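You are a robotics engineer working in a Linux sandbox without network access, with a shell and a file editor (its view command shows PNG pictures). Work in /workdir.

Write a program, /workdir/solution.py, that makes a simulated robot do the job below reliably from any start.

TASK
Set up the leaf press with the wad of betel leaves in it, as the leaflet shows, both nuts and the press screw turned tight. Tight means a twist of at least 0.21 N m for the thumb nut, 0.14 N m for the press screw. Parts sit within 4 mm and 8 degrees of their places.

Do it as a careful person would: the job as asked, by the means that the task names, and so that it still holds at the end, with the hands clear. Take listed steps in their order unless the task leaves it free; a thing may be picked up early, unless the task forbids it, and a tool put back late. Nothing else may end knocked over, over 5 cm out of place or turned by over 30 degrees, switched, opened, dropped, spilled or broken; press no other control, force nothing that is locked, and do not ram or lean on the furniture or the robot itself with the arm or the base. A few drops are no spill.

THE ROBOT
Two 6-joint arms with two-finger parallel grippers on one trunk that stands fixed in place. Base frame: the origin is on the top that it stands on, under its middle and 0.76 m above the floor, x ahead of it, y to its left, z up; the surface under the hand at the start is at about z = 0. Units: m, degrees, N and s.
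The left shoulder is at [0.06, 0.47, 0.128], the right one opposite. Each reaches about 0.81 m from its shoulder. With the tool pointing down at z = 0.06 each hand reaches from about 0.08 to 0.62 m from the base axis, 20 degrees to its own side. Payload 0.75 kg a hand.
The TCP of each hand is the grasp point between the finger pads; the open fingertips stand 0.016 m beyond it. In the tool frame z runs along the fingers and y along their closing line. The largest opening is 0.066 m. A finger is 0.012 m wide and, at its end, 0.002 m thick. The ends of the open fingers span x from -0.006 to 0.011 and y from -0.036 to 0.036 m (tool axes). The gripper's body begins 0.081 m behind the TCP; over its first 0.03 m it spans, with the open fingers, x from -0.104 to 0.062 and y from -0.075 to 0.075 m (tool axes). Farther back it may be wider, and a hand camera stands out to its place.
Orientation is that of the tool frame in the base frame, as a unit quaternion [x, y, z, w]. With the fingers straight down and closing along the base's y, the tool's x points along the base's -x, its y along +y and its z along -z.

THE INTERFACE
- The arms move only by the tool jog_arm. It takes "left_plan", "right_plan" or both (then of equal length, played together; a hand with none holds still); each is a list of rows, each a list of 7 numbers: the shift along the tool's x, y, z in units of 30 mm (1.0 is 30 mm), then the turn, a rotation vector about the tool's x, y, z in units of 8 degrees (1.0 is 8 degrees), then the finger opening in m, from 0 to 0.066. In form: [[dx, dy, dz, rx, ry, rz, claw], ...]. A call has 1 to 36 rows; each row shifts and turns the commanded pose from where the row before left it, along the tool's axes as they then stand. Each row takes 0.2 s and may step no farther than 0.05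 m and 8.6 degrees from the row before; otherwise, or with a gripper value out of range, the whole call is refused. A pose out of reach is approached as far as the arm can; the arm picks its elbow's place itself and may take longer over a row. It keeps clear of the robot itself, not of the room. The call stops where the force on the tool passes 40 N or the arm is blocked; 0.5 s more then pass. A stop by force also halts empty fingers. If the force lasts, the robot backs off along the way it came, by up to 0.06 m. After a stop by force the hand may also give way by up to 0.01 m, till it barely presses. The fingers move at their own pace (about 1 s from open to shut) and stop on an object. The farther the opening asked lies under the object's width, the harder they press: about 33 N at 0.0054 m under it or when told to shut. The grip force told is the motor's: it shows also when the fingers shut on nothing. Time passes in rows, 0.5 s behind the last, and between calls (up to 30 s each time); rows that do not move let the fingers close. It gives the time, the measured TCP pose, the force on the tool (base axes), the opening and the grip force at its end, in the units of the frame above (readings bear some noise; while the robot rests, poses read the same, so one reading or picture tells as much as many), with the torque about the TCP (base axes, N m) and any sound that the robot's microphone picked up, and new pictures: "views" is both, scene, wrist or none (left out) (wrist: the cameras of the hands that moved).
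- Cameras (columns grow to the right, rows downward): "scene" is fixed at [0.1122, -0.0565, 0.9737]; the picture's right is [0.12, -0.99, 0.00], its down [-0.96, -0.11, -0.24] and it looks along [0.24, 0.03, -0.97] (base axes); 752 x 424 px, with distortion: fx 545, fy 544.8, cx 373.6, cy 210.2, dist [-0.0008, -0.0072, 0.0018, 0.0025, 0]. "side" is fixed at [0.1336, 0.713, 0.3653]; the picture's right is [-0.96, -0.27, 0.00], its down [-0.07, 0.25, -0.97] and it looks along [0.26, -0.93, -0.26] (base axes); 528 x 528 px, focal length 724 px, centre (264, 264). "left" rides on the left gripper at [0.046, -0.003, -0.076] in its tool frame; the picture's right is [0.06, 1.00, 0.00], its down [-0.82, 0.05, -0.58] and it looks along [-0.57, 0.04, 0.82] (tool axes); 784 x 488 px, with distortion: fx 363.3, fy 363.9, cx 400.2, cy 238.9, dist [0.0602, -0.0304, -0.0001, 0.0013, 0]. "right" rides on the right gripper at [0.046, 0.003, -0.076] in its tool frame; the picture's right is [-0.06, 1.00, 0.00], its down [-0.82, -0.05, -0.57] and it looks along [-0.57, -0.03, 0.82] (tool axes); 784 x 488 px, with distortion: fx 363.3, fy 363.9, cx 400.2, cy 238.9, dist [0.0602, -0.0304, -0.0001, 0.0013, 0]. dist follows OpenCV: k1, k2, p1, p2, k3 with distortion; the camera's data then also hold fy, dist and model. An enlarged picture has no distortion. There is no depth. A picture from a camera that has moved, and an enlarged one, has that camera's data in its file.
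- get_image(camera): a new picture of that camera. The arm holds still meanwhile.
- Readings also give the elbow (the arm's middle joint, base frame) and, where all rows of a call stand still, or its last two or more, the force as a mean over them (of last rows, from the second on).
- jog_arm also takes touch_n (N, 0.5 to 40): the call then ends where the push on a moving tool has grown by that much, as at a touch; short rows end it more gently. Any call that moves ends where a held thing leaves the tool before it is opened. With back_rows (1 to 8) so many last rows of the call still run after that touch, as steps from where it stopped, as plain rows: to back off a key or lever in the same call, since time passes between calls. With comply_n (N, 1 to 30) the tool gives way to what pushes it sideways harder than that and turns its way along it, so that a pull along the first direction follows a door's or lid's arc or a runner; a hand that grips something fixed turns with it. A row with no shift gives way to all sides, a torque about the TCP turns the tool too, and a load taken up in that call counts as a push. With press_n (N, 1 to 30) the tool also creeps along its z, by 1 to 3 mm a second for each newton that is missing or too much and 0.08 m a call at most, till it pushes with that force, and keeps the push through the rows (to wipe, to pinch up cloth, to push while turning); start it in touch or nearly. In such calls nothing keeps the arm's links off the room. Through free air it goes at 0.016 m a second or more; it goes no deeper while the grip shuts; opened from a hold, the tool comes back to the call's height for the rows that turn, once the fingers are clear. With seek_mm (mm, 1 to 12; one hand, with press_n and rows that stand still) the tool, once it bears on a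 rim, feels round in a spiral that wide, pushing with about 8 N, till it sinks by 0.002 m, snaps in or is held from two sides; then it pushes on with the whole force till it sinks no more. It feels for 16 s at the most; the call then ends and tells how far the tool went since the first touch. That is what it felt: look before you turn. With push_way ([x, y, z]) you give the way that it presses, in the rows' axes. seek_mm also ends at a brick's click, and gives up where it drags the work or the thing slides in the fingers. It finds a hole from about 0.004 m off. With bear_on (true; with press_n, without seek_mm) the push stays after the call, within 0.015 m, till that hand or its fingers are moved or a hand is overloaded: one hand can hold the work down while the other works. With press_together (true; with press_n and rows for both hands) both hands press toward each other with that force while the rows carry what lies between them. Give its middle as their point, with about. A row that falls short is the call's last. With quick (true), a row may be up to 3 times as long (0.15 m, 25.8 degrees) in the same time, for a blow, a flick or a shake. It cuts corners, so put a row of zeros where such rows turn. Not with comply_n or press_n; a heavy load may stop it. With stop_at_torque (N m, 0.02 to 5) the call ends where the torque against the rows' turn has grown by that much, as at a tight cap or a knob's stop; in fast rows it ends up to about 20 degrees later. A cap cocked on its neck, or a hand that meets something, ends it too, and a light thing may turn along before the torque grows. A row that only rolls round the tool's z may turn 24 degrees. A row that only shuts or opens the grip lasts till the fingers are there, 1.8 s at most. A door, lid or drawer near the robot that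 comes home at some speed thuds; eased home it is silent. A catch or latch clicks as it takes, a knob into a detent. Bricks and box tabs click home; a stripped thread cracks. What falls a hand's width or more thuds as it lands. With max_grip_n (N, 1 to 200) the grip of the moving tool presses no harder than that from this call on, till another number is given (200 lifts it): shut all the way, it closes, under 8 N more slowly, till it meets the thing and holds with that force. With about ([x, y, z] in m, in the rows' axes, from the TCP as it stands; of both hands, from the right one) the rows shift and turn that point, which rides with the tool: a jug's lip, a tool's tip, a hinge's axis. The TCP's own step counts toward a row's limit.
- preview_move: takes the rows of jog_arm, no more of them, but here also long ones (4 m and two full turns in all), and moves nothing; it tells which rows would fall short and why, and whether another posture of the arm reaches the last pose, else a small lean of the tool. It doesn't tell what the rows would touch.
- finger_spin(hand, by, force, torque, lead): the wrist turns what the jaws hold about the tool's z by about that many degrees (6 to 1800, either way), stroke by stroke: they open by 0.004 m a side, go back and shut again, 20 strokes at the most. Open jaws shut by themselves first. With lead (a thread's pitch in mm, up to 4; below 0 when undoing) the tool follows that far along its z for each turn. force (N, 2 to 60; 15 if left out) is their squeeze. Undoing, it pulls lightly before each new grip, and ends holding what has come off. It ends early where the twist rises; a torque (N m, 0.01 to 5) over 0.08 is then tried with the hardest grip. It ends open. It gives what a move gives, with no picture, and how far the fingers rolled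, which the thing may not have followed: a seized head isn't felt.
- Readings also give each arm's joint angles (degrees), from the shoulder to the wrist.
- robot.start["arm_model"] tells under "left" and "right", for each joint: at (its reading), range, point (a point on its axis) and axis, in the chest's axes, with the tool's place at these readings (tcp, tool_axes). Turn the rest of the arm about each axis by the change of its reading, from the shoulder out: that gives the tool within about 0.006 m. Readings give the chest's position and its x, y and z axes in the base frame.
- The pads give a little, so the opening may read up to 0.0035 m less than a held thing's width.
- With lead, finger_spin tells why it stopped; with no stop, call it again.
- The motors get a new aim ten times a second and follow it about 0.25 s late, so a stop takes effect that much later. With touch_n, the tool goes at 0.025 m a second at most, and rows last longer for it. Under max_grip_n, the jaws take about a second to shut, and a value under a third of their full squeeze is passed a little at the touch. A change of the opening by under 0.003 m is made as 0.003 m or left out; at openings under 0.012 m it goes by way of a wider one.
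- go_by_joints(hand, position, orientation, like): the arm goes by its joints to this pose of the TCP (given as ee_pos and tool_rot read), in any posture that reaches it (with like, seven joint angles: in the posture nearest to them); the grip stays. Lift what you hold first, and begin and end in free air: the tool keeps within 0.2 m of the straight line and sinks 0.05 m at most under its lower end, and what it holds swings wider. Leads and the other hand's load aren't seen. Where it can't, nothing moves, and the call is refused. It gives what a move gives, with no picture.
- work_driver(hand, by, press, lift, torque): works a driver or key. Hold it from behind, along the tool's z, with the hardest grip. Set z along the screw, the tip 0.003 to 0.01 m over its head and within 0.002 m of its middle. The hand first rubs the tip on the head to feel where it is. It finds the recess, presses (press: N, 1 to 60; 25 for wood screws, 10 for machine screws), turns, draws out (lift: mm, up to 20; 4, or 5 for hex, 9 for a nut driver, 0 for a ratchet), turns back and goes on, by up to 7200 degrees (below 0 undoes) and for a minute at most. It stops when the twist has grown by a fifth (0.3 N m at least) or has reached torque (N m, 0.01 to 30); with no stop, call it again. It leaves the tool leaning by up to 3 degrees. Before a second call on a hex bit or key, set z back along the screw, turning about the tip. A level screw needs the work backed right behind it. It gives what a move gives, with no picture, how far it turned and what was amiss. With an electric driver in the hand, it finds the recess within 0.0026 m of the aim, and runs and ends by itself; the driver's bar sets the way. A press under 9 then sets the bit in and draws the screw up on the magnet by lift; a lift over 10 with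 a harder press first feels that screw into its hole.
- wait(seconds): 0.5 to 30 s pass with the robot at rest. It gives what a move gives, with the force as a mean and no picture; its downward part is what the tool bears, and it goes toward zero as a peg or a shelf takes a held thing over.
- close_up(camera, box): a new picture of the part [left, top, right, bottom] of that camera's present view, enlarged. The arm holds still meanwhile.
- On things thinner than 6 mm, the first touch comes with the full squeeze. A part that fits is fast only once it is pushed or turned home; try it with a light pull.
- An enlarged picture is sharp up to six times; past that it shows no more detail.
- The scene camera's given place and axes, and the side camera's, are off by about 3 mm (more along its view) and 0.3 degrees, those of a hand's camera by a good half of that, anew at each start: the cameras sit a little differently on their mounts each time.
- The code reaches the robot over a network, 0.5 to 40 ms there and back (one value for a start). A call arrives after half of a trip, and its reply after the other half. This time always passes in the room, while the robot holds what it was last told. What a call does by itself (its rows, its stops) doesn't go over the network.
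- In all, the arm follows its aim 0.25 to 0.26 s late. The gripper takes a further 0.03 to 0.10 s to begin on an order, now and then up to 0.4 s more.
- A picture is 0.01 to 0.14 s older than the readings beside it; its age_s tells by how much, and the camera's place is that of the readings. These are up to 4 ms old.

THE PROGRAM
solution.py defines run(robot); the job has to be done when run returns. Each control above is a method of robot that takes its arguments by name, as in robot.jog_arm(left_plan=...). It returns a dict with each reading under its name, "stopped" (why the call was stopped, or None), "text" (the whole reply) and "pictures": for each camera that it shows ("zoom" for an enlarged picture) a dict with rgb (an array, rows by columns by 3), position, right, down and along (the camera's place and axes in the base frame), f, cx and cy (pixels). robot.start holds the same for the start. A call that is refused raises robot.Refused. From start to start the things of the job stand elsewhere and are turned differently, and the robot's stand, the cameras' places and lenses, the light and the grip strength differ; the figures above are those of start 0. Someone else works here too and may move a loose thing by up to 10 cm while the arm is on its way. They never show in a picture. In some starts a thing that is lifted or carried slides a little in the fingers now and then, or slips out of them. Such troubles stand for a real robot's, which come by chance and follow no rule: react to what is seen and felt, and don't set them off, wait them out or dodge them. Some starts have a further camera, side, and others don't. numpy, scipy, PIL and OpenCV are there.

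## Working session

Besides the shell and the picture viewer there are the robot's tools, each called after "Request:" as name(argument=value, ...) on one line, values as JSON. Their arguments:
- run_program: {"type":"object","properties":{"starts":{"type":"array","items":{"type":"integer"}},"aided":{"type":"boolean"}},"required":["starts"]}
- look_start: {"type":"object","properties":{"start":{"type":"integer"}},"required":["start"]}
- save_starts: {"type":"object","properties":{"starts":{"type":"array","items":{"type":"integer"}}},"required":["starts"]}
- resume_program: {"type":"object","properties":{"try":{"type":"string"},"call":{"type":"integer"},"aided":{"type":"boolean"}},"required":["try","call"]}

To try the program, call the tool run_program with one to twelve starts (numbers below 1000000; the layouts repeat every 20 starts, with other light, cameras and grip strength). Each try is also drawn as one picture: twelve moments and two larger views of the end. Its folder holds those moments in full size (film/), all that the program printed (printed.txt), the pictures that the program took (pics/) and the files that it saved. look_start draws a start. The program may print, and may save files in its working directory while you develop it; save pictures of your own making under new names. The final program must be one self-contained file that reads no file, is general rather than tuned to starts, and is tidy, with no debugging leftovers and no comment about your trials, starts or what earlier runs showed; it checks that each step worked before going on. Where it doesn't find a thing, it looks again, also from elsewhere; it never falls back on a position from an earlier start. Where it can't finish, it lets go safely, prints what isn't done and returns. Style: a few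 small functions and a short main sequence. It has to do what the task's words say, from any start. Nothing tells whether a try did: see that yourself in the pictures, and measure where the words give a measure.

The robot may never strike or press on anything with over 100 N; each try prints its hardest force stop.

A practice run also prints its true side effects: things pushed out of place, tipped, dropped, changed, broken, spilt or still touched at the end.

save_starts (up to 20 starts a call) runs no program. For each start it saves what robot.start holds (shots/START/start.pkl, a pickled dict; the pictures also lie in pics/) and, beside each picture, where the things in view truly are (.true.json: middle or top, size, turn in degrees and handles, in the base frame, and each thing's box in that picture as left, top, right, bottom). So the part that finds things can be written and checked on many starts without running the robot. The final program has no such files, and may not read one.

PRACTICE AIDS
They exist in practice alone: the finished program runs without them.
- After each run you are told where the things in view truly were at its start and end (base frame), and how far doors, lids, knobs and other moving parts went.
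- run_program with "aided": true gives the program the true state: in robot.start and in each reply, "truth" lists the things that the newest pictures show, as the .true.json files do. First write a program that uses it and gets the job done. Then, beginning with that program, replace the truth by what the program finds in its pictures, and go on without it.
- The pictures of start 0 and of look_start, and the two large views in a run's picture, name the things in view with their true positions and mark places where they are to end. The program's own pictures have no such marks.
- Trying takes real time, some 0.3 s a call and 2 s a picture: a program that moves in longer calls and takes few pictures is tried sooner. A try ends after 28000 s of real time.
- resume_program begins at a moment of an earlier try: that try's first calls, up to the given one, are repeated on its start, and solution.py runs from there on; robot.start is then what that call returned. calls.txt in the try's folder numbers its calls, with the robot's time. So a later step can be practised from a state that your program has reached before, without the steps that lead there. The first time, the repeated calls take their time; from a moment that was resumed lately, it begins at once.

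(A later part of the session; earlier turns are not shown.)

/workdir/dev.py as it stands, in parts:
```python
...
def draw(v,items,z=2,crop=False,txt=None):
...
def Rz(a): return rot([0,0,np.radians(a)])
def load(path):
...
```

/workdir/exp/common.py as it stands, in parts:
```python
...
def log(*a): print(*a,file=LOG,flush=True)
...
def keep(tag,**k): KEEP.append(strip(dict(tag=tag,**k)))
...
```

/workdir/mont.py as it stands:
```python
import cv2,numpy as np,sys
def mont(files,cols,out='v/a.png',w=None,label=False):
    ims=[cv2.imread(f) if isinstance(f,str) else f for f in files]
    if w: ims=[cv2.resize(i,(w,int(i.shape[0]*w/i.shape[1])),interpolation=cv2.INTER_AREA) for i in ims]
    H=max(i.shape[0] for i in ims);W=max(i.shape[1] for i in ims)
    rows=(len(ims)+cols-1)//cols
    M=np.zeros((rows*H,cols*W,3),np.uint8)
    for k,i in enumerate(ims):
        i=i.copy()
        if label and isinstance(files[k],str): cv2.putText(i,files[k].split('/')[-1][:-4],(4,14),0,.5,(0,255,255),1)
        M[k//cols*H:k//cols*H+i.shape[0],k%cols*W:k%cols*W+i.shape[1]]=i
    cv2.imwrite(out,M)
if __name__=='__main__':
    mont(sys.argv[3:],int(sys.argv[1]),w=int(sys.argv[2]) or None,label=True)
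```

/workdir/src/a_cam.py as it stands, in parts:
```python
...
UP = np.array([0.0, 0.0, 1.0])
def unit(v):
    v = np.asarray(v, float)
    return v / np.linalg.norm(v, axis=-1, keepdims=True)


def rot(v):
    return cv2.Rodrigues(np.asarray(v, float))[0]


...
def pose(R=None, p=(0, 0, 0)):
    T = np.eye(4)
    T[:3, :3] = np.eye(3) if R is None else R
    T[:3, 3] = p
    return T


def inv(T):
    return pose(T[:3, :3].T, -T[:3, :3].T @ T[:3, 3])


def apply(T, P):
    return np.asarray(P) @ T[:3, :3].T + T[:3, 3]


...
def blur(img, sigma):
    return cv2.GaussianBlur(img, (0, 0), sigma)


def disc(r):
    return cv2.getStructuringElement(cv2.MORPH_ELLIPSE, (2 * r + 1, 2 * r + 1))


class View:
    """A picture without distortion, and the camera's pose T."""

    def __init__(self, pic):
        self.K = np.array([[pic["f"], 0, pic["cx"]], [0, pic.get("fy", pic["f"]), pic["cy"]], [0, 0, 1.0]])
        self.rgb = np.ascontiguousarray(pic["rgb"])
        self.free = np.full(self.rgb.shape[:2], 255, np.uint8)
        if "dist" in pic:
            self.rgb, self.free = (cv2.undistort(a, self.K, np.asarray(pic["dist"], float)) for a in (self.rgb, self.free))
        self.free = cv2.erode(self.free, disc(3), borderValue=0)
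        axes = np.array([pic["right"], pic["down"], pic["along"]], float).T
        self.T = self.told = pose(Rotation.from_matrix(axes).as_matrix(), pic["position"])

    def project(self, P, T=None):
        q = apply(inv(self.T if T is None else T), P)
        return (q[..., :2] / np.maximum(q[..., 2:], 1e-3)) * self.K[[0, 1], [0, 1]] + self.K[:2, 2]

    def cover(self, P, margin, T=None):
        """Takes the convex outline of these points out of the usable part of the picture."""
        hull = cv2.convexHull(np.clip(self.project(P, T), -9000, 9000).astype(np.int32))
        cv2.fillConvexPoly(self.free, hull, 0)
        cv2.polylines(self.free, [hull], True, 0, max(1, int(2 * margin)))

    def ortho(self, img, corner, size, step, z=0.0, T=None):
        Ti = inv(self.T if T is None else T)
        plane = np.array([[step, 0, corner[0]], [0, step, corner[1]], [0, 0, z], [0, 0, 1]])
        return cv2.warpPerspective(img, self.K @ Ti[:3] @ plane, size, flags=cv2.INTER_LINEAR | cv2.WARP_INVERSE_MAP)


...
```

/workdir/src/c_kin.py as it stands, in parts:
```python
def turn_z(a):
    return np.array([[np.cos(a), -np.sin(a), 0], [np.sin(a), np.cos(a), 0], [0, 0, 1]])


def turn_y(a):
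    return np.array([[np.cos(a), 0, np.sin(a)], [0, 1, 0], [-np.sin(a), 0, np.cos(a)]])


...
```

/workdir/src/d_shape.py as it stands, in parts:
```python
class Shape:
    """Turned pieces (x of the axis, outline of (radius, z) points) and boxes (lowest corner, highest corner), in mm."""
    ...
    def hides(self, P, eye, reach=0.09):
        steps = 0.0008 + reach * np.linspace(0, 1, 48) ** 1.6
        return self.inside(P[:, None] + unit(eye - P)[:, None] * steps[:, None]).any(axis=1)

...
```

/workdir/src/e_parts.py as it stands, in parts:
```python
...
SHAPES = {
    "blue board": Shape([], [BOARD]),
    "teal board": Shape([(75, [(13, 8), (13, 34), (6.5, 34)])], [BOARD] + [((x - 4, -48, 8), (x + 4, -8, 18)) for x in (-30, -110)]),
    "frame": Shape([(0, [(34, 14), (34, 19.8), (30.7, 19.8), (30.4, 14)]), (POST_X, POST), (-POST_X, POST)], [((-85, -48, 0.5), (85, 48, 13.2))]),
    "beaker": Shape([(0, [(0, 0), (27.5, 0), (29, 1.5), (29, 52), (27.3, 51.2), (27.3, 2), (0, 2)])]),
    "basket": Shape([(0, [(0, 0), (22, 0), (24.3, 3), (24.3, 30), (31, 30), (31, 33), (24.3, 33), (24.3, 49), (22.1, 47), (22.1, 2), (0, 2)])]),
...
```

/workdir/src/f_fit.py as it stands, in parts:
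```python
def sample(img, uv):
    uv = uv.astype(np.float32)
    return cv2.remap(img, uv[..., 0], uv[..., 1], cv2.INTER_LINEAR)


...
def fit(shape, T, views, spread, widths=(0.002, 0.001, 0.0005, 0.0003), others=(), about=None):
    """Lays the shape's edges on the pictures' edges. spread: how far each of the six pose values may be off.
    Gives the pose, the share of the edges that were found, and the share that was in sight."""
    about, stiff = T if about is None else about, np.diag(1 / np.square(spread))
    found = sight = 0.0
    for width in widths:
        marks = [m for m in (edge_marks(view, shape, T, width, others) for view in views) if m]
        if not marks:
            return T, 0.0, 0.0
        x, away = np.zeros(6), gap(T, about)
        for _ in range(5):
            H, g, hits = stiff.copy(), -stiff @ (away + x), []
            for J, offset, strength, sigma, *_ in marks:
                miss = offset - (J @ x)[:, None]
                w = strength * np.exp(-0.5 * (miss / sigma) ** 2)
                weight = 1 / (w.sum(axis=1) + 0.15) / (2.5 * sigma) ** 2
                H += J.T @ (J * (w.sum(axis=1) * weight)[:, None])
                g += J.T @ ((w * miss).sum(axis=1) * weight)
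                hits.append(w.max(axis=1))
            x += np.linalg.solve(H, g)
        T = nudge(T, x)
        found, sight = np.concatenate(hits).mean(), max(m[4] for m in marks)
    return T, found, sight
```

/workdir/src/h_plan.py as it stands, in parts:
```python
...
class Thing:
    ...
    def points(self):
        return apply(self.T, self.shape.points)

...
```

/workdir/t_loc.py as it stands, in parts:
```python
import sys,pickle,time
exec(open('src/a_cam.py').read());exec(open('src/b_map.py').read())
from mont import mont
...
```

Request:
run_program(starts=[3], aided=true)

```text
start 3: the program crashed; ended at 8 s after 9 calls; force stops 0; side effects: none; picture: runs/010_start3/film.png
truly, at the start (base frame, m): leaf press frame middle [0.301, -0.004, 0.072], turned -87.0 degrees; juice beaker middle [0.169, 0.159, 0.034], turned -13.0 degrees; strainer basket middle [0.29, 0.196, 0.033], turned -89.0 degrees; betel leaf wad middle [0.381, 0.227, 0.017], turned -175.0 degrees; piston middle [0.421, 0.168, 0.03], turned -72.0 degrees; crossbar middle [0.235, -0.216, 0.025], turned 0.0 degrees; thumb nut middle [0.263, -0.126, 0.008], turned 175.0 degrees; thumb nut middle [0.437, -0.183, 0.015], turned -162.0 degrees; press screw middle [0.351, -0.145, 0.029], turned 126.0 degrees; strainer board middle [0.315, 0.196, 0.004], turned -89.0 degrees; crossbar board middle [0.305, -0.188, 0.017], turned -90.0 degrees; steel cup of fennel seeds middle [0.33, -0.3, 0.02], turned -90.0 degrees; fresh betel leaf middle [0.347, 0.366, 0.005], its own corners [[0.309, 0.405, 0.005], [0.295, 0.356, 0.006], [0.352, 0.34, 0.005], [0.366, 0.387, 0.004]], 100% lying open; steel cup of rock sugar middle [0.42, -0.305, 0.02], turned -90.0 degrees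; fresh betel leaf middle [0.271, 0.405, 0.005], its own corners [[0.247, 0.348, 0.004], [0.305, 0.354, 0.005], [0.275, 0.47, 0.004], [0.271, 0.47, 0.004]], 100% lying open; leaflet middle [0.595, -0.076, 0.133], turned -92.0 degrees
truly, at the end (base frame, m): leaf press frame middle [0.301, -0.004, 0.072], turned -87.0 degrees; juice beaker middle [0.169, 0.159, 0.034], turned -13.0 degrees; strainer basket middle [0.29, 0.196, 0.033], turned -89.0 degrees; betel leaf wad middle [0.381, 0.227, 0.017], turned -175.0 degrees; piston middle [0.421, 0.168, 0.03], turned -72.0 degrees; crossbar middle [0.235, -0.216, 0.025], turned 0.0 degrees; thumb nut middle [0.263, -0.126, 0.008], turned 175.0 degrees; thumb nut middle [0.437, -0.183, 0.015], turned -162.0 degrees; press screw middle [0.351, -0.145, 0.029], turned 126.0 degrees; fresh betel leaf middle [0.271, 0.405, 0.005], its own corners [[0.247, 0.348, 0.004], [0.305, 0.354, 0.005], [0.275, 0.47, 0.004], [0.271, 0.47, 0.004]], 100% lying open; fresh betel leaf middle [0.349, 0.444, 0.005], its own corners [[0.291, 0.461, 0.004], [0.306, 0.402, 0.006], [0.362, 0.412, 0.005], [0.345, 0.479, 0.004]], 100% lying open; steel thali middle [0.32, 0.41, 0.012], turned -90.0 degrees; side plate middle [0.26, -0.585, 0.01], turned -90.0 degrees; steel cup of cardamom pods middle [0.365, -0.385, 0.02], turned -90.0 degrees; fresh betel leaf middle [0.347, 0.366, 0.005], its own corners [[0.309, 0.405, 0.005], [0.295, 0.356, 0.006], [0.352, 0.34, 0.005], [0.366, 0.387, 0.004]], 100% lying open; steel cup of fennel seeds middle [0.33, -0.3, 0.02], turned -90.0 degrees
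Traceback (most recent call last):
  File "solution.py", line 859, in run
    s.inspect(L,s.frame,.24)
    ~~~~~~~~~^^^^^^^^^^^^^^^
  File "solution.py", line 788, in inspect
    s.use(arm); views=[]; room=s.room()
                               ~~~~~~^^
  File "solution.py", line 780, in room
    def room(s,without=None): return Room(s.things,without)
                                     ~~~~^^^^^^^^^^^^^^^^^^
  File "solution.py", line 435, in __init__
    boards = np.vstack([thing.points for name, thing in things.items() if "board" in name])
ValueError: need at least one array to concatenate
```

```bash
cd /workdir && cat runs/010_start3/log.txt; python3 - <<'E'
from dev import *
k=load('runs/010_start3/keep.pkl'); print([t['name'] for t in k[0]['truth']]); print(k[0]['truth'][5])
E
```

```text
frame [298.7  -6.9   0.5] tilt 0.0 yaw -87.2 0.62
beaker [ 165.7  155.5    5.8] tilt 0.1 yaw -13.0 0.57
basket [ 286.4  193.6    9.0] tilt 0.5 yaw -89.0 0.73
wad [ 378.8  224.2    7.2] tilt 3.2 yaw -175.0 0.58
piston [ 418.5  166.2    6.6] tilt 0.2 yaw -72.0 0.7
crossbar [ 233.1 -219.8   16.2] tilt 1.3 yaw -0.0 0.77
nut [ 259.7 -132.3    0.7] tilt 17.2 yaw 174.6 0.85
nut [ 435.5 -185.6    7.8] tilt 1.4 yaw -162.0 0.78
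screw [ 328.6 -166.3   29.5] tilt 91.3 yaw -143.8 0.19
['leaf press frame', 'juice beaker', 'strainer basket', 'betel leaf wad', 'piston', 'crossbar', 'thumb nut', 'thumb nut', 'press screw', 'fresh betel leaf', 'fresh betel leaf', 'steel thali', 'side plate', 'steel cup of cardamom pods', 'fresh betel leaf', 'steel cup of fennel seeds']
{'name': 'crossbar', 'centre': [0.235, -0.216, 0.025], 'size': [0.16, 0.03, 0.014], 'yaw': 0.0, 'tilt': 0, 'foot_top_z': [0.018, 0.032]}
```

```bash
cd /workdir && python3 - <<'E'
s=open('src/a_cam.py').read()
s=s.replace('''    def __init__(self, pic):
''','''    def __init__(self, pic, white=None):
''').replace('''        self.T = self.told = pose(Rotation.from_matrix(axes).as_matrix(), pic["position"])
''','''        self.T = self.told = pose(Rotation.from_matrix(axes).as_matrix(), pic["position"])
        self.white = grey_of(self.rgb) if white is None else white

    def shows(self, point, border=0):
        uv = self.project(point)
        return bool(np.all(uv > border) and np.all(uv < np.array(self.free.shape[::-1]) - border))
''').replace('''class View:''','''def grey_of(rgb):
    """The colour that a grey of middle brightness has in this picture."""
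    c = np.log(blur(rgb.astype(np.float32), 1.5)[::4, ::4].reshape(-1, 3) + 8)
    c = c[c[:, 1] > np.percentile(c[:, 1], 35)]
    tint = c - c[:, 1:2]
    middle = np.median(tint, axis=0)
    for width in (0.15, 0.1, 0.07, 0.07):
        middle = np.average(tint, axis=0, weights=np.exp(-0.5 * ((tint - middle) ** 2).sum(axis=1) / width ** 2) + 1e-9)
    return np.exp(middle + np.percentile(c[:, 1], 35))


class View:''')
open('src/a_cam.py','w').write(s)
s=open('src/f_fit.py').read()
s=s.replace('''    found = sight = 0.0
''','''    found = sight = 0.0
    views = [view for view in views if view.shows(T[:3, 3], -0.3 * view.free.shape[0])]
''')
open('src/f_fit.py','w').write(s)
E
cat > src/f_find.py <<'E'
def above(x, low, high):
    return np.clip((x - low) / (high - low), 0, 1)


def colour_share(rgb, white, colour):
    """How well each pixel has the named colour, from 0 to 1."""
    c = np.log((rgb.astype(np.float32) + 8) / white.astype(np.float32))
    red, blue, light = c[..., 0] - c[..., 1], c[..., 2] - c[..., 1], c.mean(axis=-1)
    plain = lambda: above(np.hypot(red, blue), 0.35, 0.18)
    return {
        "blue": lambda: above(blue, 0.08, 0.18) * above(blue - red, 0.25, 0.4),
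        "teal": lambda: above(red, -0.15, -0.28) * above(abs(blue), 0.25, 0.15),
        "red": lambda: above(red, 0.15, 0.35) * above(red + 2 * blue, -0.4, -0.1),
        "green": lambda: above(red, -0.05, -0.15) * above(blue, -0.08, -0.2),
        "brass": lambda: np.maximum(above(blue, -0.12, -0.3) * above(abs(red - 0.1), 0.35, 0.22), 0.8 * above(rgb[..., :2].min(axis=-1), 225, 245)),
        "white": lambda: plain() * above(light, -0.2, 0.3),
        "black": lambda: above(np.hypot(red, blue), 0.45, 0.25) * above(light, -0.2, -0.7),
        "steel": plain,
    }[colour]()


# kind: colour, heights between which the part has it, and a circle on the part: its radius and its usual height over the table
LOOKS = {
    "frame": ("red", 0, 0.0135, 0.0325, 0.020),
    "crossbar": ("red", 0, 0.0111, 0.010, 0.026),
    "beaker": ("steel", 0, 1, 0.0282, 0.058),
    "basket": ("steel", 0, 1, 0.0232, 0.056),
    "piston": ("white", 0, 1, 0.0204, 0.015),
    "wad": ("green", 0, 1, 0.016, 0.024),
    "screw": ("black", 0.046, 1, 0.019, 0.028),
    "nut": ("brass", 0, 1, 0.0133, 0.020),
}
AREA = (0.04, -0.47), (560, 900), 0.001


def mosaic(views, z, area=AREA):
    """The pictures laid on the level plane at height z, the sharpest on top; and where they show it."""
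    total, weight = 0, 1e-9
    for view in views:
        w = (cv2.erode(view.ortho(view.free, *area, z), disc(1)) == 255) * np.float32(view.K[0, 0] / 500) ** 6
        total, weight = total + view.ortho(view.rgb, *area, z) * w[..., None], weight + w
    return (total / weight[..., None]).astype(np.uint8), weight > 1e-6


def find_board(kind, views):
    rgb, _ = mosaic(views, 0.008)
    mask = cv2.morphologyEx((colour_share(blur(rgb, 1), views[0].white, kind.split()[0]) > 0.5).astype(np.uint8), cv2.MORPH_OPEN, disc(5))
    outlines = cv2.findContours(cv2.morphologyEx(mask, cv2.MORPH_CLOSE, disc(25)), cv2.RETR_EXTERNAL, cv2.CHAIN_APPROX_SIMPLE)[0]
    if not outlines:
        return None, 0
    corners = cv2.boxPoints(cv2.minAreaRect(max(outlines, key=cv2.contourArea))) * AREA[2] + AREA[0]
    along = max(corners[1] - corners[0], corners[2] - corners[1], key=np.linalg.norm)
    short = max(0, 0.32 - np.linalg.norm(along)) / 2
    tries = [pose(turn_z(np.arctan2(along[1], along[0]) + half), (*(corners.mean(axis=0) + unit(along) * shift), 0))
             for half in (0, np.pi) for shift in (-short, short)]
    return max((fit(SHAPES[kind], T, views, ON_TABLE, (0.004, 0.002, 0.001))[:2] for T in tries), key=lambda t: t[1])


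def spots(kind, views, allowed, count):
    """Where the pictures show the part's circle and colour best."""
    colour, _, _, radius, z = LOOKS[kind]
    rgb, ok = mosaic(views, z)
    img, n = blur(rgb.astype(np.float32), 1), 60
    gx, gy = (cv2.Scharr(img, cv2.CV_32F, *way) / (32 * (blur(img.mean(axis=2), 3)[..., None] + 25)) for way in ((1, 0), (0, 1)))
    xx, yy, xy = ((a * b).sum(axis=2) for a, b in ((gx, gx), (gy, gy), (gx, gy)))
    scale = cv2.erode(ok.astype(np.uint8), disc(4)) / (xx + yy + 0.05 ** 2)
    v, u = np.mgrid[-n:n + 1, -n:n + 1]
    r, a = np.hypot(u, v) * AREA[2], 2 * np.arctan2(v, u)
    mean = lambda img, w, f=1: cv2.filter2D(img.astype(np.float32), -1, (w * f / w.sum()).astype(np.float32))
    ring = np.exp(-0.5 * ((r - radius) / 0.0015) ** 2)
    score = mean((xx - yy) * scale, ring, np.cos(a)) + mean(2 * xy * scale, ring, np.sin(a))
    share = colour_share(img, views[0].white, colour) * ok
    if colour == "red":
        score += 0.5 * mean(share, r < 1.6 * radius + 0.006)
    else:
        score += 0.5 * mean(share, r < radius) - (0.25 * mean(share, (r > radius + 0.003) & (r < radius + 0.012)) if colour != "steel" else 0)
    v, u = np.mgrid[:ok.shape[0], :ok.shape[1]]
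    P = np.dstack([u * AREA[2] + AREA[0][0], v * AREA[2] + AREA[0][1], u * 0 + z])
    peaks = (score == cv2.dilate(score, disc(7))) & ok
    P = P[peaks][np.argsort(-score[peaks])]
    return P[allowed(P)][:count]


def stances(kind, spot):
    """Ways in which the part may lie with its circle at the spot."""
    tilts = lambda *angles: [rot(np.radians(a) * np.array([np.cos(b), np.sin(b), 0])) for a in angles for b in np.arange(6) * np.pi / 3]
    yaws = lambda n, end: [turn_z(a) for a in np.arange(n) * end / n]
    height, turns = {
        "frame": (0.0198, yaws(18, np.pi)),
        "crossbar": (0.014, [R @ rot([a, 0, 0]) for R in yaws(24, np.pi) for a in (0, 0.6, -0.6)]),
        "beaker": (0.052, [np.eye(3)] + tilts(13)),
        "basket": (0.049, [np.eye(3)] + tilts(17)),
        "piston": (0.0088, [np.eye(3)] + tilts(17)),
        "wad": (0.0175, [np.eye(3)] + tilts(20)),
        "nut": (0.014, [np.eye(3)] + tilts(15, 45)),
        "screw": (0.054, [R @ turn_y(np.pi / 2) for R in yaws(18, 2 * np.pi)] + [turn_y(np.pi)]),
    }[kind]
    return [pose(R, spot - R[:, 2] * height) for R in turns]


def coloured(kind, T, views, others=()):
    """The share of the part's visible surface that has its colour."""
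    colour, low, high = LOOKS[kind][:3]
    shape, shares = SHAPES[kind], []
    P = shape.points[(shape.points[:, 2] >= low) & (shape.points[:, 2] <= high)]
    P = P[np.linspace(0, len(P) - 1, 150).astype(int)]
    for view in views:
        if view.shows(T[:3, 3]):
            eye = view.T[:3, 3]
            Q = apply(T, P[~shape.hides(P, apply(inv(T), eye))])
            seen = sample(view.free, view.project(Q)[None])[0] == 255
            for other, place in others:
                seen &= ~other.hides(apply(inv(place), Q), apply(inv(place), eye), 0.16)
            shares += list(colour_share(sample(view.rgb, view.project(Q)[None])[0], view.white, colour)[seen])
    return np.mean(shares) if shares else 0.0


ON_TABLE = [0.01, 0.01, 1e-4, 1e-4, 1e-4, 0.1]
LOOSE = [0.01, 0.01, 0.005, 0.2, 0.2, 0.2]


def best_fit(kind, tries, views, others=()):
    """Of these guesses, the pose that fits the pictures best, and its score."""
    spread = ON_TABLE if kind == "frame" else LOOSE
    fine = min(0.001, max(0.0003, min(0.8 * np.linalg.norm(view.T[:3, 3] - tries[0][:3, 3]) / view.K[0, 0] for view in views)))
    if len(tries) > 40:
        tries = sorted(tries, key=lambda T: -coloured(kind, T, views[:2]))[:40] if LOOKS[kind][0] == "red" else tries
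    for widths, count in (((0.003, 0.0015), 5), ((0.0015, 0.0008, fine, fine), 1)):
        results = [fit(SHAPES[kind], T, views, spread, widths, others) for T in tries]
        results = [(T, found * min(1, 0.5 + sight) * (0.35 + 0.65 * coloured(kind, T, views, others))) for T, found, sight in results]
        results.sort(key=lambda result: -result[1])
        tries = [T for T, _ in results[:count]]
    return results[0]
E
cat > t_det.py <<'E'
from dev import *
NAMES={'leaf press frame':'frame','juice beaker':'beaker','strainer basket':'basket','betel leaf wad':'wad','piston':'piston','crossbar':'crossbar','thumb nut':'nut','press screw':'screw'}
def scenes():
    for f in sorted(glob.glob('runs/006*/data.pkl')):
        d=load(f); yield f.split('/')[1],d['scene'],d['truth']
    for f in sorted(glob.glob('runs/*/keep.pkl')):
        k=load(f)[0]
        if k.get('truth'): yield f.split('/')[1],k['views'],k['truth']
if __name__=='__main__':
  for name,views,truth in scenes():
    if len(sys.argv)>1 and not any(a in name for a in sys.argv[1:]): continue
    w=grey_of(views[0].rgb)
    for v in views: v.white=w
    t0=time.time(); out=[]; items=[]
    for k in ('blue board','teal board'):
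        T,f=find_board(k,views[1:]); out.append(f'{k[:4]} {f:.2f} {np.degrees(np.arctan2(T[1,0],T[0,0])):.0f}')
    for k in LOOKS:
        P=spots(k,views,lambda P:np.ones(len(P),bool),12)
        for t in truth:
            if NAMES.get(t['name'])==k:
                d=np.linalg.norm(P[:,:2]-t['centre'][:2],axis=1); i=np.flatnonzero(d<(.035 if k=='screw' else .017))
                out.append(f"{k} #{i[0] if len(i) else '--'}")
    print(name,w.round(),' '.join(out),round(time.time()-t0,1))
E
python3 t_det.py
```

```text
006_start21 [ 159.00  150.00  137.00] blue 0.62 180 teal 0.60 -1 frame #0 crossbar #0 beaker #0 basket #0 piston #0 wad #0 screw #8 nut #0 nut #2 3.2
006_start23 [ 150.00  148.00  145.00] blue 0.73 1 teal 0.60 -0 frame #0 crossbar #0 beaker #0 basket #0 piston #0 wad #0 screw #-- nut #1 nut #2 3.1
006_start24 [ 138.00  138.00  134.00] blue 0.58 -0 teal 0.65 -0 frame #0 crossbar #2 beaker #1 basket #0 piston #0 wad #0 screw #-- nut #0 nut #1 3.0
006_start25 [ 142.00  140.00  135.00] blue 0.63 -0 teal 0.63 -5 frame #0 crossbar #0 beaker #2 basket #0 piston #0 wad #0 screw #5 nut #0 nut #1 2.9
006_start27 [ 142.00  133.00  121.00] blue 0.59 0 teal 0.67 1 frame #0 crossbar #2 beaker #2 basket #0 piston #0 wad #0 screw #-- nut #1 nut #0 2.6
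006_start28 [ 126.00  128.00  121.00] blue 0.50 -0 teal 0.62 -3 frame #0 crossbar #0 beaker #0 basket #0 piston #0 wad #0 screw #3 nut #1 nut #0 2.8
010_start3 [ 135.00  129.00  122.00] blue 0.74 -179 teal 0.58 0 frame #0 crossbar #0 beaker #1 basket #0 piston #0 wad #0 screw #5 nut #1 nut #0 2.9
```

```bash
cd /workdir && python3 - <<'E'
s=open('src/f_find.py').read()
old=s[s.index('    if colour == "red":\n        score +='):s.index('    v, u = np.mgrid[:ok.shape[0]')]
new='''    if colour == "black":
        bars = [(abs(u * np.cos(b) + v * np.sin(b)) < 18) & (abs(v * np.cos(b) - u * np.sin(b)) < 7) for b in np.arange(8) * np.pi / 8]
        score = np.max([mean(share, bar) for bar in bars], axis=0) + 0.5 * mean(colour_share(img, views[0].white, "teal"), r < 0.04)
    elif colour == "red":
        score += 0.5 * mean(share, r < 1.6 * radius + 0.006)
    elif colour != "steel":
        score += 0.5 * mean(share, r < radius) - 0.25 * mean(share, (r > radius + 0.003) & (r < radius + 0.012))
'''
s=s.replace(old,new).replace('above(light, -0.2, -0.7)','above(light, -0.3, -1.0)')
open('src/f_find.py','w').write(s)
E
cat > t_det2.py <<'E'
from t_det import *
ims=[]
for name,views,truth in scenes():
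    if len(sys.argv)>1 and not any(a in name for a in sys.argv[1:]): continue
    w=grey_of(views[0].rgb)
    for v in views: v.white=w
    print(name)
    for k in LOOKS:
        t0=time.time()
        P=spots(k,views,lambda P:np.ones(len(P),bool),4); res=[]
        for p in P:
            vs=[v for v in views[1:] if v.shows(p,20)][:1] or views[:1]
            T,s=best_fit(k,stances(k,p),vs); c=apply(T,UP*SHAPES[k].points[:,2].max()/2)
            t=min((t for t in truth if NAMES.get(t['name'])==k),key=lambda t:np.linalg.norm(c-t['centre']),default=None)
            d=np.linalg.norm(c-t['centre']) if t else 1
            res.append(f"{s:.2f}"+(f"*[{d*1000:.0f}mm z{(c[2]-t['centre'][2])*1000:.0f} t{np.degrees(np.arccos(T[2,2])):.0f}/{t['tilt']}]" if d<.02 else ''))
        print('  ',k,' '.join(res),f'{time.time()-t0:.1f}s')
E
python3 t_det2.py
```

```text
006_start21
   frame 0.52*[9mm z-0 t0/0] 0.18 0.09 0.09 3.6s
   crossbar 0.69*[10mm z-1 t9/0] 0.15 0.18 0.13 3.0s
   beaker 0.25 0.21 0.20 0.57*[14mm z-2 t13/0] 0.7s
   basket 0.16 0.66*[9mm z-2 t1/0] 0.19 0.26 0.9s
   piston 0.65*[10mm z-5 t1/0] 0.15 0.17 0.22 0.6s
   wad 0.45*[9mm z-3 t6/0] 0.16 0.37 0.18 0.5s
   screw 0.16 0.16 0.14 0.15 1.1s
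   nut 0.79*[10mm z-3 t11/0] 0.52 0.58*[12mm z5 t40/42] 0.41 0.6s
006_start23
   frame 0.45*[4mm z-0 t0/0] 0.11 0.06 0.09 2.7s
   crossbar 0.73*[6mm z-5 t5/0] 0.15 0.21 0.15 2.8s
   beaker 0.45 0.25 0.62*[6mm z-3 t1/0] 0.23 0.7s
   basket 0.62*[6mm z-3 t1/0] 0.11 0.16 0.23*[3mm z-2 t13/0] 0.9s
   piston 0.57*[9mm z-5 t0/0] 0.12 0.22 0.08 0.7s
   wad 0.41*[8mm z-4 t2/0] 0.20 0.18 0.13 0.6s
   screw 0.18*[4mm z2 t81/90] 0.20 0.19 0.18 1.1s
   nut 0.46 0.71*[5mm z4 t12/11] 0.71*[5mm z-3 t2/0] 0.48 0.8s
006_start24
   frame 0.46*[4mm z-0 t0/0] 0.09 0.07 0.11 3.2s
   crossbar 0.17 0.14 0.58*[3mm z0 t37/39] 0.18 3.0s
   beaker 0.38 0.26 0.29 0.60*[6mm z-6 t1/0] 0.6s
   basket 0.65*[4mm z-3 t1/0] 0.13 0.21*[9mm z-1 t13/0] 0.17 0.8s
   piston 0.58*[6mm z-5 t0/0] 0.15 0.22 0.20 0.6s
   wad 0.31*[6mm z-5 t26/0] 0.16 0.20 0.21 0.5s
   screw 0.19*[3mm z-2 t91/90] 0.14 0.21 0.21 1.2s
   nut 0.81*[6mm z4 t14/11] 0.70*[4mm z-3 t5/0] 0.46 0.18 0.7s
006_start25
   frame 0.61*[8mm z-0 t0/0] 0.10 0.12 0.06 3.2s
   crossbar 0.75*[8mm z-3 t3/0] 0.20 0.15 0.16 3.4s
   beaker 0.22 0.45 0.41 0.24 0.7s
   basket 0.78*[10mm z-3 t1/0] 0.17 0.30*[10mm z1 t21/0] 0.26 0.8s
   piston 0.53*[11mm z-5 t1/0] 0.17 0.22 0.21 0.7s
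   wad 0.43*[10mm z-1 t13/0] 0.18 0.19 0.14 0.5s
   screw 0.36*[8mm z-1 t91/90] 0.14 0.26 0.26 1.1s
   nut 0.87*[9mm z-4 t2/0] 0.84*[9mm z-4 t6/0] 0.53 0.54 0.7s
006_start27
   frame 0.50*[6mm z-0 t0/0] 0.08 0.11 0.05 3.1s
   crossbar 0.17 0.14 0.52*[7mm z-4 t37/37] 0.21 3.0s
   beaker 0.29 0.40 0.22 0.27 0.7s
   basket 0.69*[9mm z-5 t1/0] 0.23*[9mm z5 t14/0] 0.05 0.26 0.9s
   piston 0.54*[9mm z-4 t19/19] 0.15 0.11 0.20 0.6s
   wad 0.41*[11mm z-6 t4/0] 0.16 0.17 0.24 0.5s
   screw 0.20 0.18 0.08 0.17 1.2s
   nut 0.82*[11mm z-6 t14/0] 0.88*[8mm z-4 t6/0] 0.54 0.26 0.7s
006_start28
   frame 0.45*[3mm z-0 t0/0] 0.10 0.10 0.08 3.2s
   crossbar 0.59*[9mm z-9 t1/0] 0.22 0.15 0.20 3.5s
   beaker 0.45 0.26 0.22 0.56*[7mm z-6 t14/14] 0.8s
   basket 0.69*[8mm z-7 t0/0] 0.25*[8mm z2 t10/0] 0.16 0.21 0.9s
   piston 0.51*[7mm z-7 t0/0] 0.17 0.20 0.15 0.7s
   wad 0.32*[5mm z-4 t5/0] 0.17 0.41 0.21 0.6s
   screw 0.20*[6mm z-4 t96/90] 0.23 0.22 0.23 1.2s
   nut 0.77*[4mm z-4 t2/0] 0.76*[4mm z-4 t2/0] 0.43 0.36 0.8s
010_start3
   frame 0.58*[4mm z-0 t0/0] 0.07 0.09 0.10 3.2s
   crossbar 0.68*[6mm z-3 t2/0] 0.14 0.19 0.12 3.6s
   beaker 0.30 0.34 0.58*[7mm z-4 t1/0] 0.23 0.7s
   basket 0.74*[4mm z0 t0/0] 0.23 0.15 0.36 0.8s
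   piston 0.60*[5mm z-4 t0/0] 0.22 0.16 0.16 0.7s
   wad 0.43*[8mm z0 t26/0] 0.17 0.25 0.36 0.5s
   screw 0.15 0.22 0.19 0.19 1.1s
   nut 0.75*[5mm z-3 t2/0] 0.83*[5mm z3 t18/11] 0.54 0.43 0.8s
```

```bash
cd /workdir && python3 - <<'E'
from dev import *
ims=[]
for s in (21,23,24,25,27,28):
    d=load(f'runs/006_start{s}/data.pkl')
    for t,side,v,z,*_ in d['hand']:
        if t['name']=='press screw' and z is not None:
            h,w=z.rgb.shape[:2]; im=z.rgb[:,(w-h)//2-40:(w+h)//2+40,::-1]
            ims.append(cv2.resize(cv2.convertScaleAbs(255*(im/255.)**.65),(568,488)))
cv2.imwrite('v/a.png',np.vstack([np.hstack(ims[i:i+3]) for i in (0,3)]))
E
```

```text
(no output)
```

View /workdir/v/a.png

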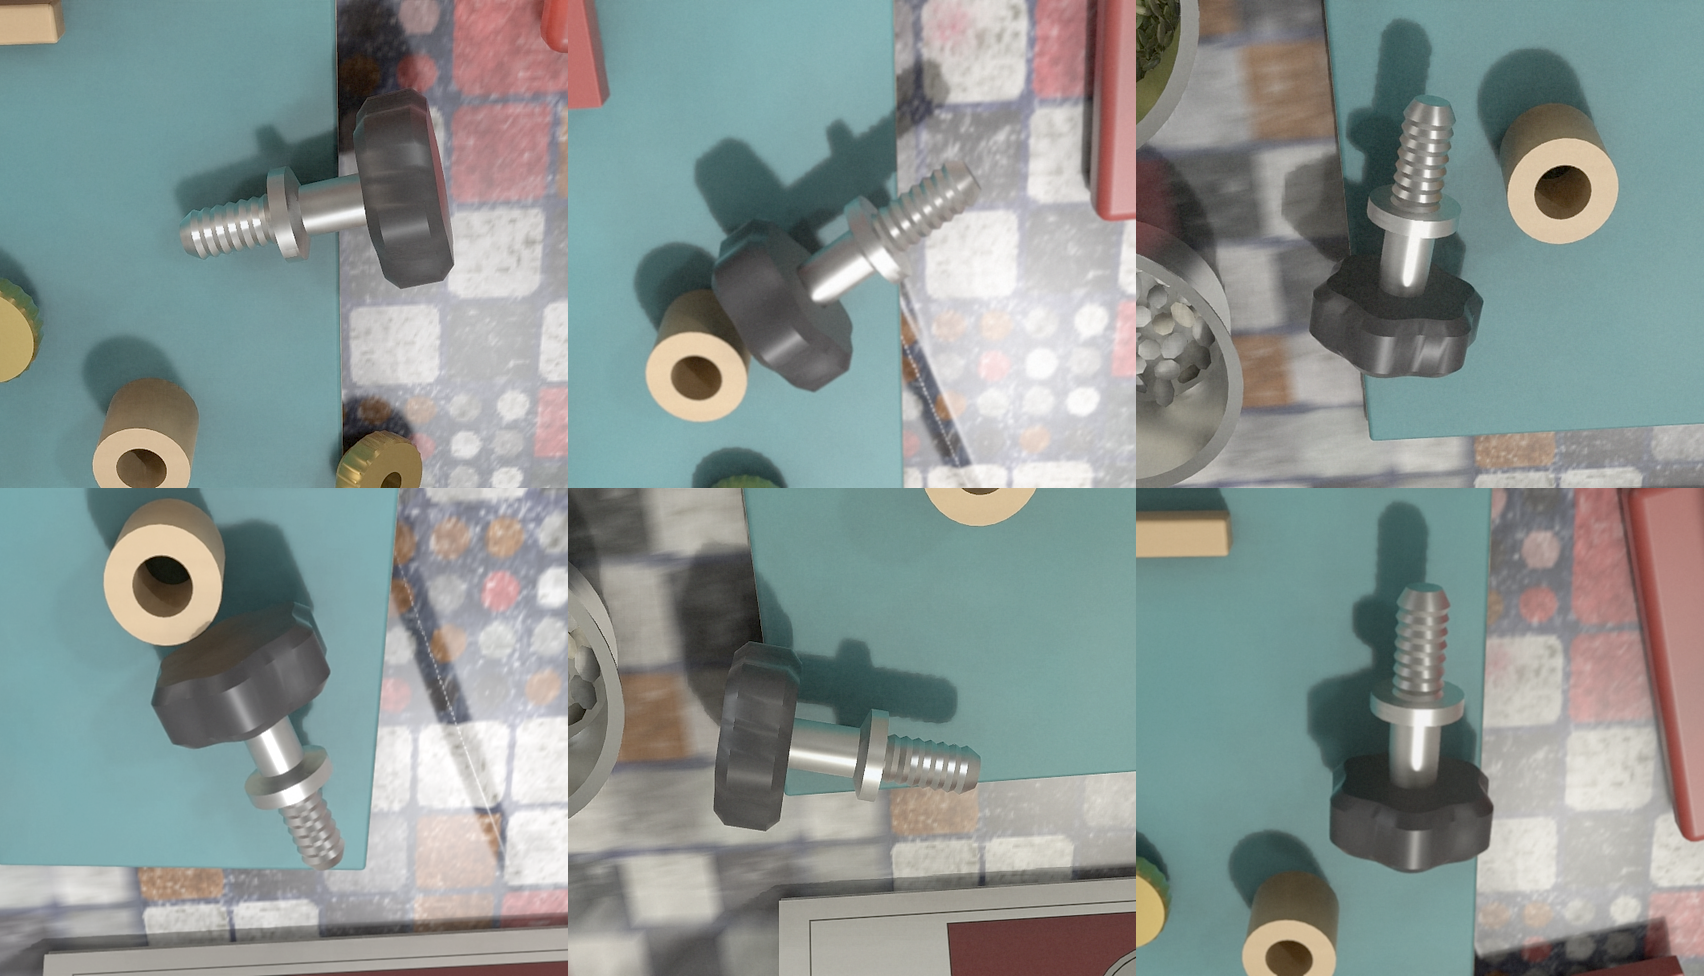

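```bash
cd /workdir && cat > t_scr.py <<'E'
from dev import *
def mk(p):
    a,b,c,d,e,f,g,h,i,j,k=p
    return Shape([(0,[(0,0),(a,0),(b,c),(b,d),(e,d),(e,f),(g,f),(g,h),(i,h),(j,h+k),(j,62-k),(i,62),(0,62)])])
p=[3.8,5.8,3.5,24,11,28,6,46,17.5,20.3,2.7]
Shape.surfaces_=Shape.surfaces
data=[]
SHAPES['screw']=mk(p)
for s in (21,23,24,25,27,28):
    d=load(f'runs/006_start{s}/data.pkl')
    for t,side,v,z,*_ in d['hand']:
        if t['name']=='press screw' and z is not None:
            c=np.array(t['centre']); sc=[w for w in d['scene'][1:] if w.shows(c,30)][:1]
            for w in (v,z,*sc): w.white=grey_of(v.rgb)
            tries=[]
            for dx in (-.006,0,.006):
              for dy in (-.006,0,.006):
                for a in (0,180):
                    R=Rz(t['yaw']+a)@turn_y(np.pi/2); tries.append(pose(R,c+(dx,dy,0)-R[:,2]*.031))
            T,sc_=best_fit('screw',tries,[v]+sc); print(s,round(sc_,2),apply(T,UP*.031)*1000,t['centre'],np.degrees(np.arccos(T[2,2])))
            data.append([T,[z]+sc])
def score(p):
    sh=mk(p); return np.mean([fit(sh,T,vs,LOOSE,(.0006,.0003,.0003))[1] for T,vs in data])
best=score(p); print(best)
for step in (.6,.3,.15):
    for i in range(len(p)):
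        for sg in (1,-1):
            while True:
                q=list(p); q[i]+=sg*step; s=score(q)
                if s>best+1e-4: p,best=q,s
                else: break
    print(step,np.round(p,2),best)
    for d in data: d[0]=fit(mk(p),d[0],d[1],LOOSE,(.001,.0006,.0003,.0003))[0]
ims=[draw(vs[0],[(mk(p),T)],1,crop=500) for T,vs in data]
cv2.imwrite('v/a.png',np.vstack([np.hstack(ims[i:i+3]) for i in (0,3)]))
E
python3 t_scr.py
```

```text
21 0.19 [310.37 -81.13  19.89] [0.318, -0.087, 0.02] 84.81723865294536
23 0.21 [ 351.87 -143.59   32.00] [0.351, -0.145, 0.029] 89.76271348230263
24 0.13 [ 392.42 -280.74   17.90] [0.389, -0.273, 0.029] 91.72211082513496
25 0.32 [ 434.10 -167.99   28.84] [0.427, -0.166, 0.029] 89.81027387591362
27 0.23 [ 448.10 -218.74   30.12] [0.443, -0.218, 0.029] 90.05695334549425
28 0.31 [ 308.51 -144.54   26.62] [0.31, -0.143, 0.029] 90.21787959737001
0.373619495137143
0.6 [  3.80   5.80   3.50  24.00  11.00  28.00   6.00  46.00  16.90  20.90   2.70] 0.3840786714411845
0.3 [  4.10   5.80   3.50  24.00  11.00  28.00   6.00  46.00  16.90  20.90   2.70] 0.3843434676862183
0.15 [  4.10   5.80   3.50  24.00  10.85  28.00   6.00  46.00  16.75  20.90   2.85] 0.38845606553206435
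```

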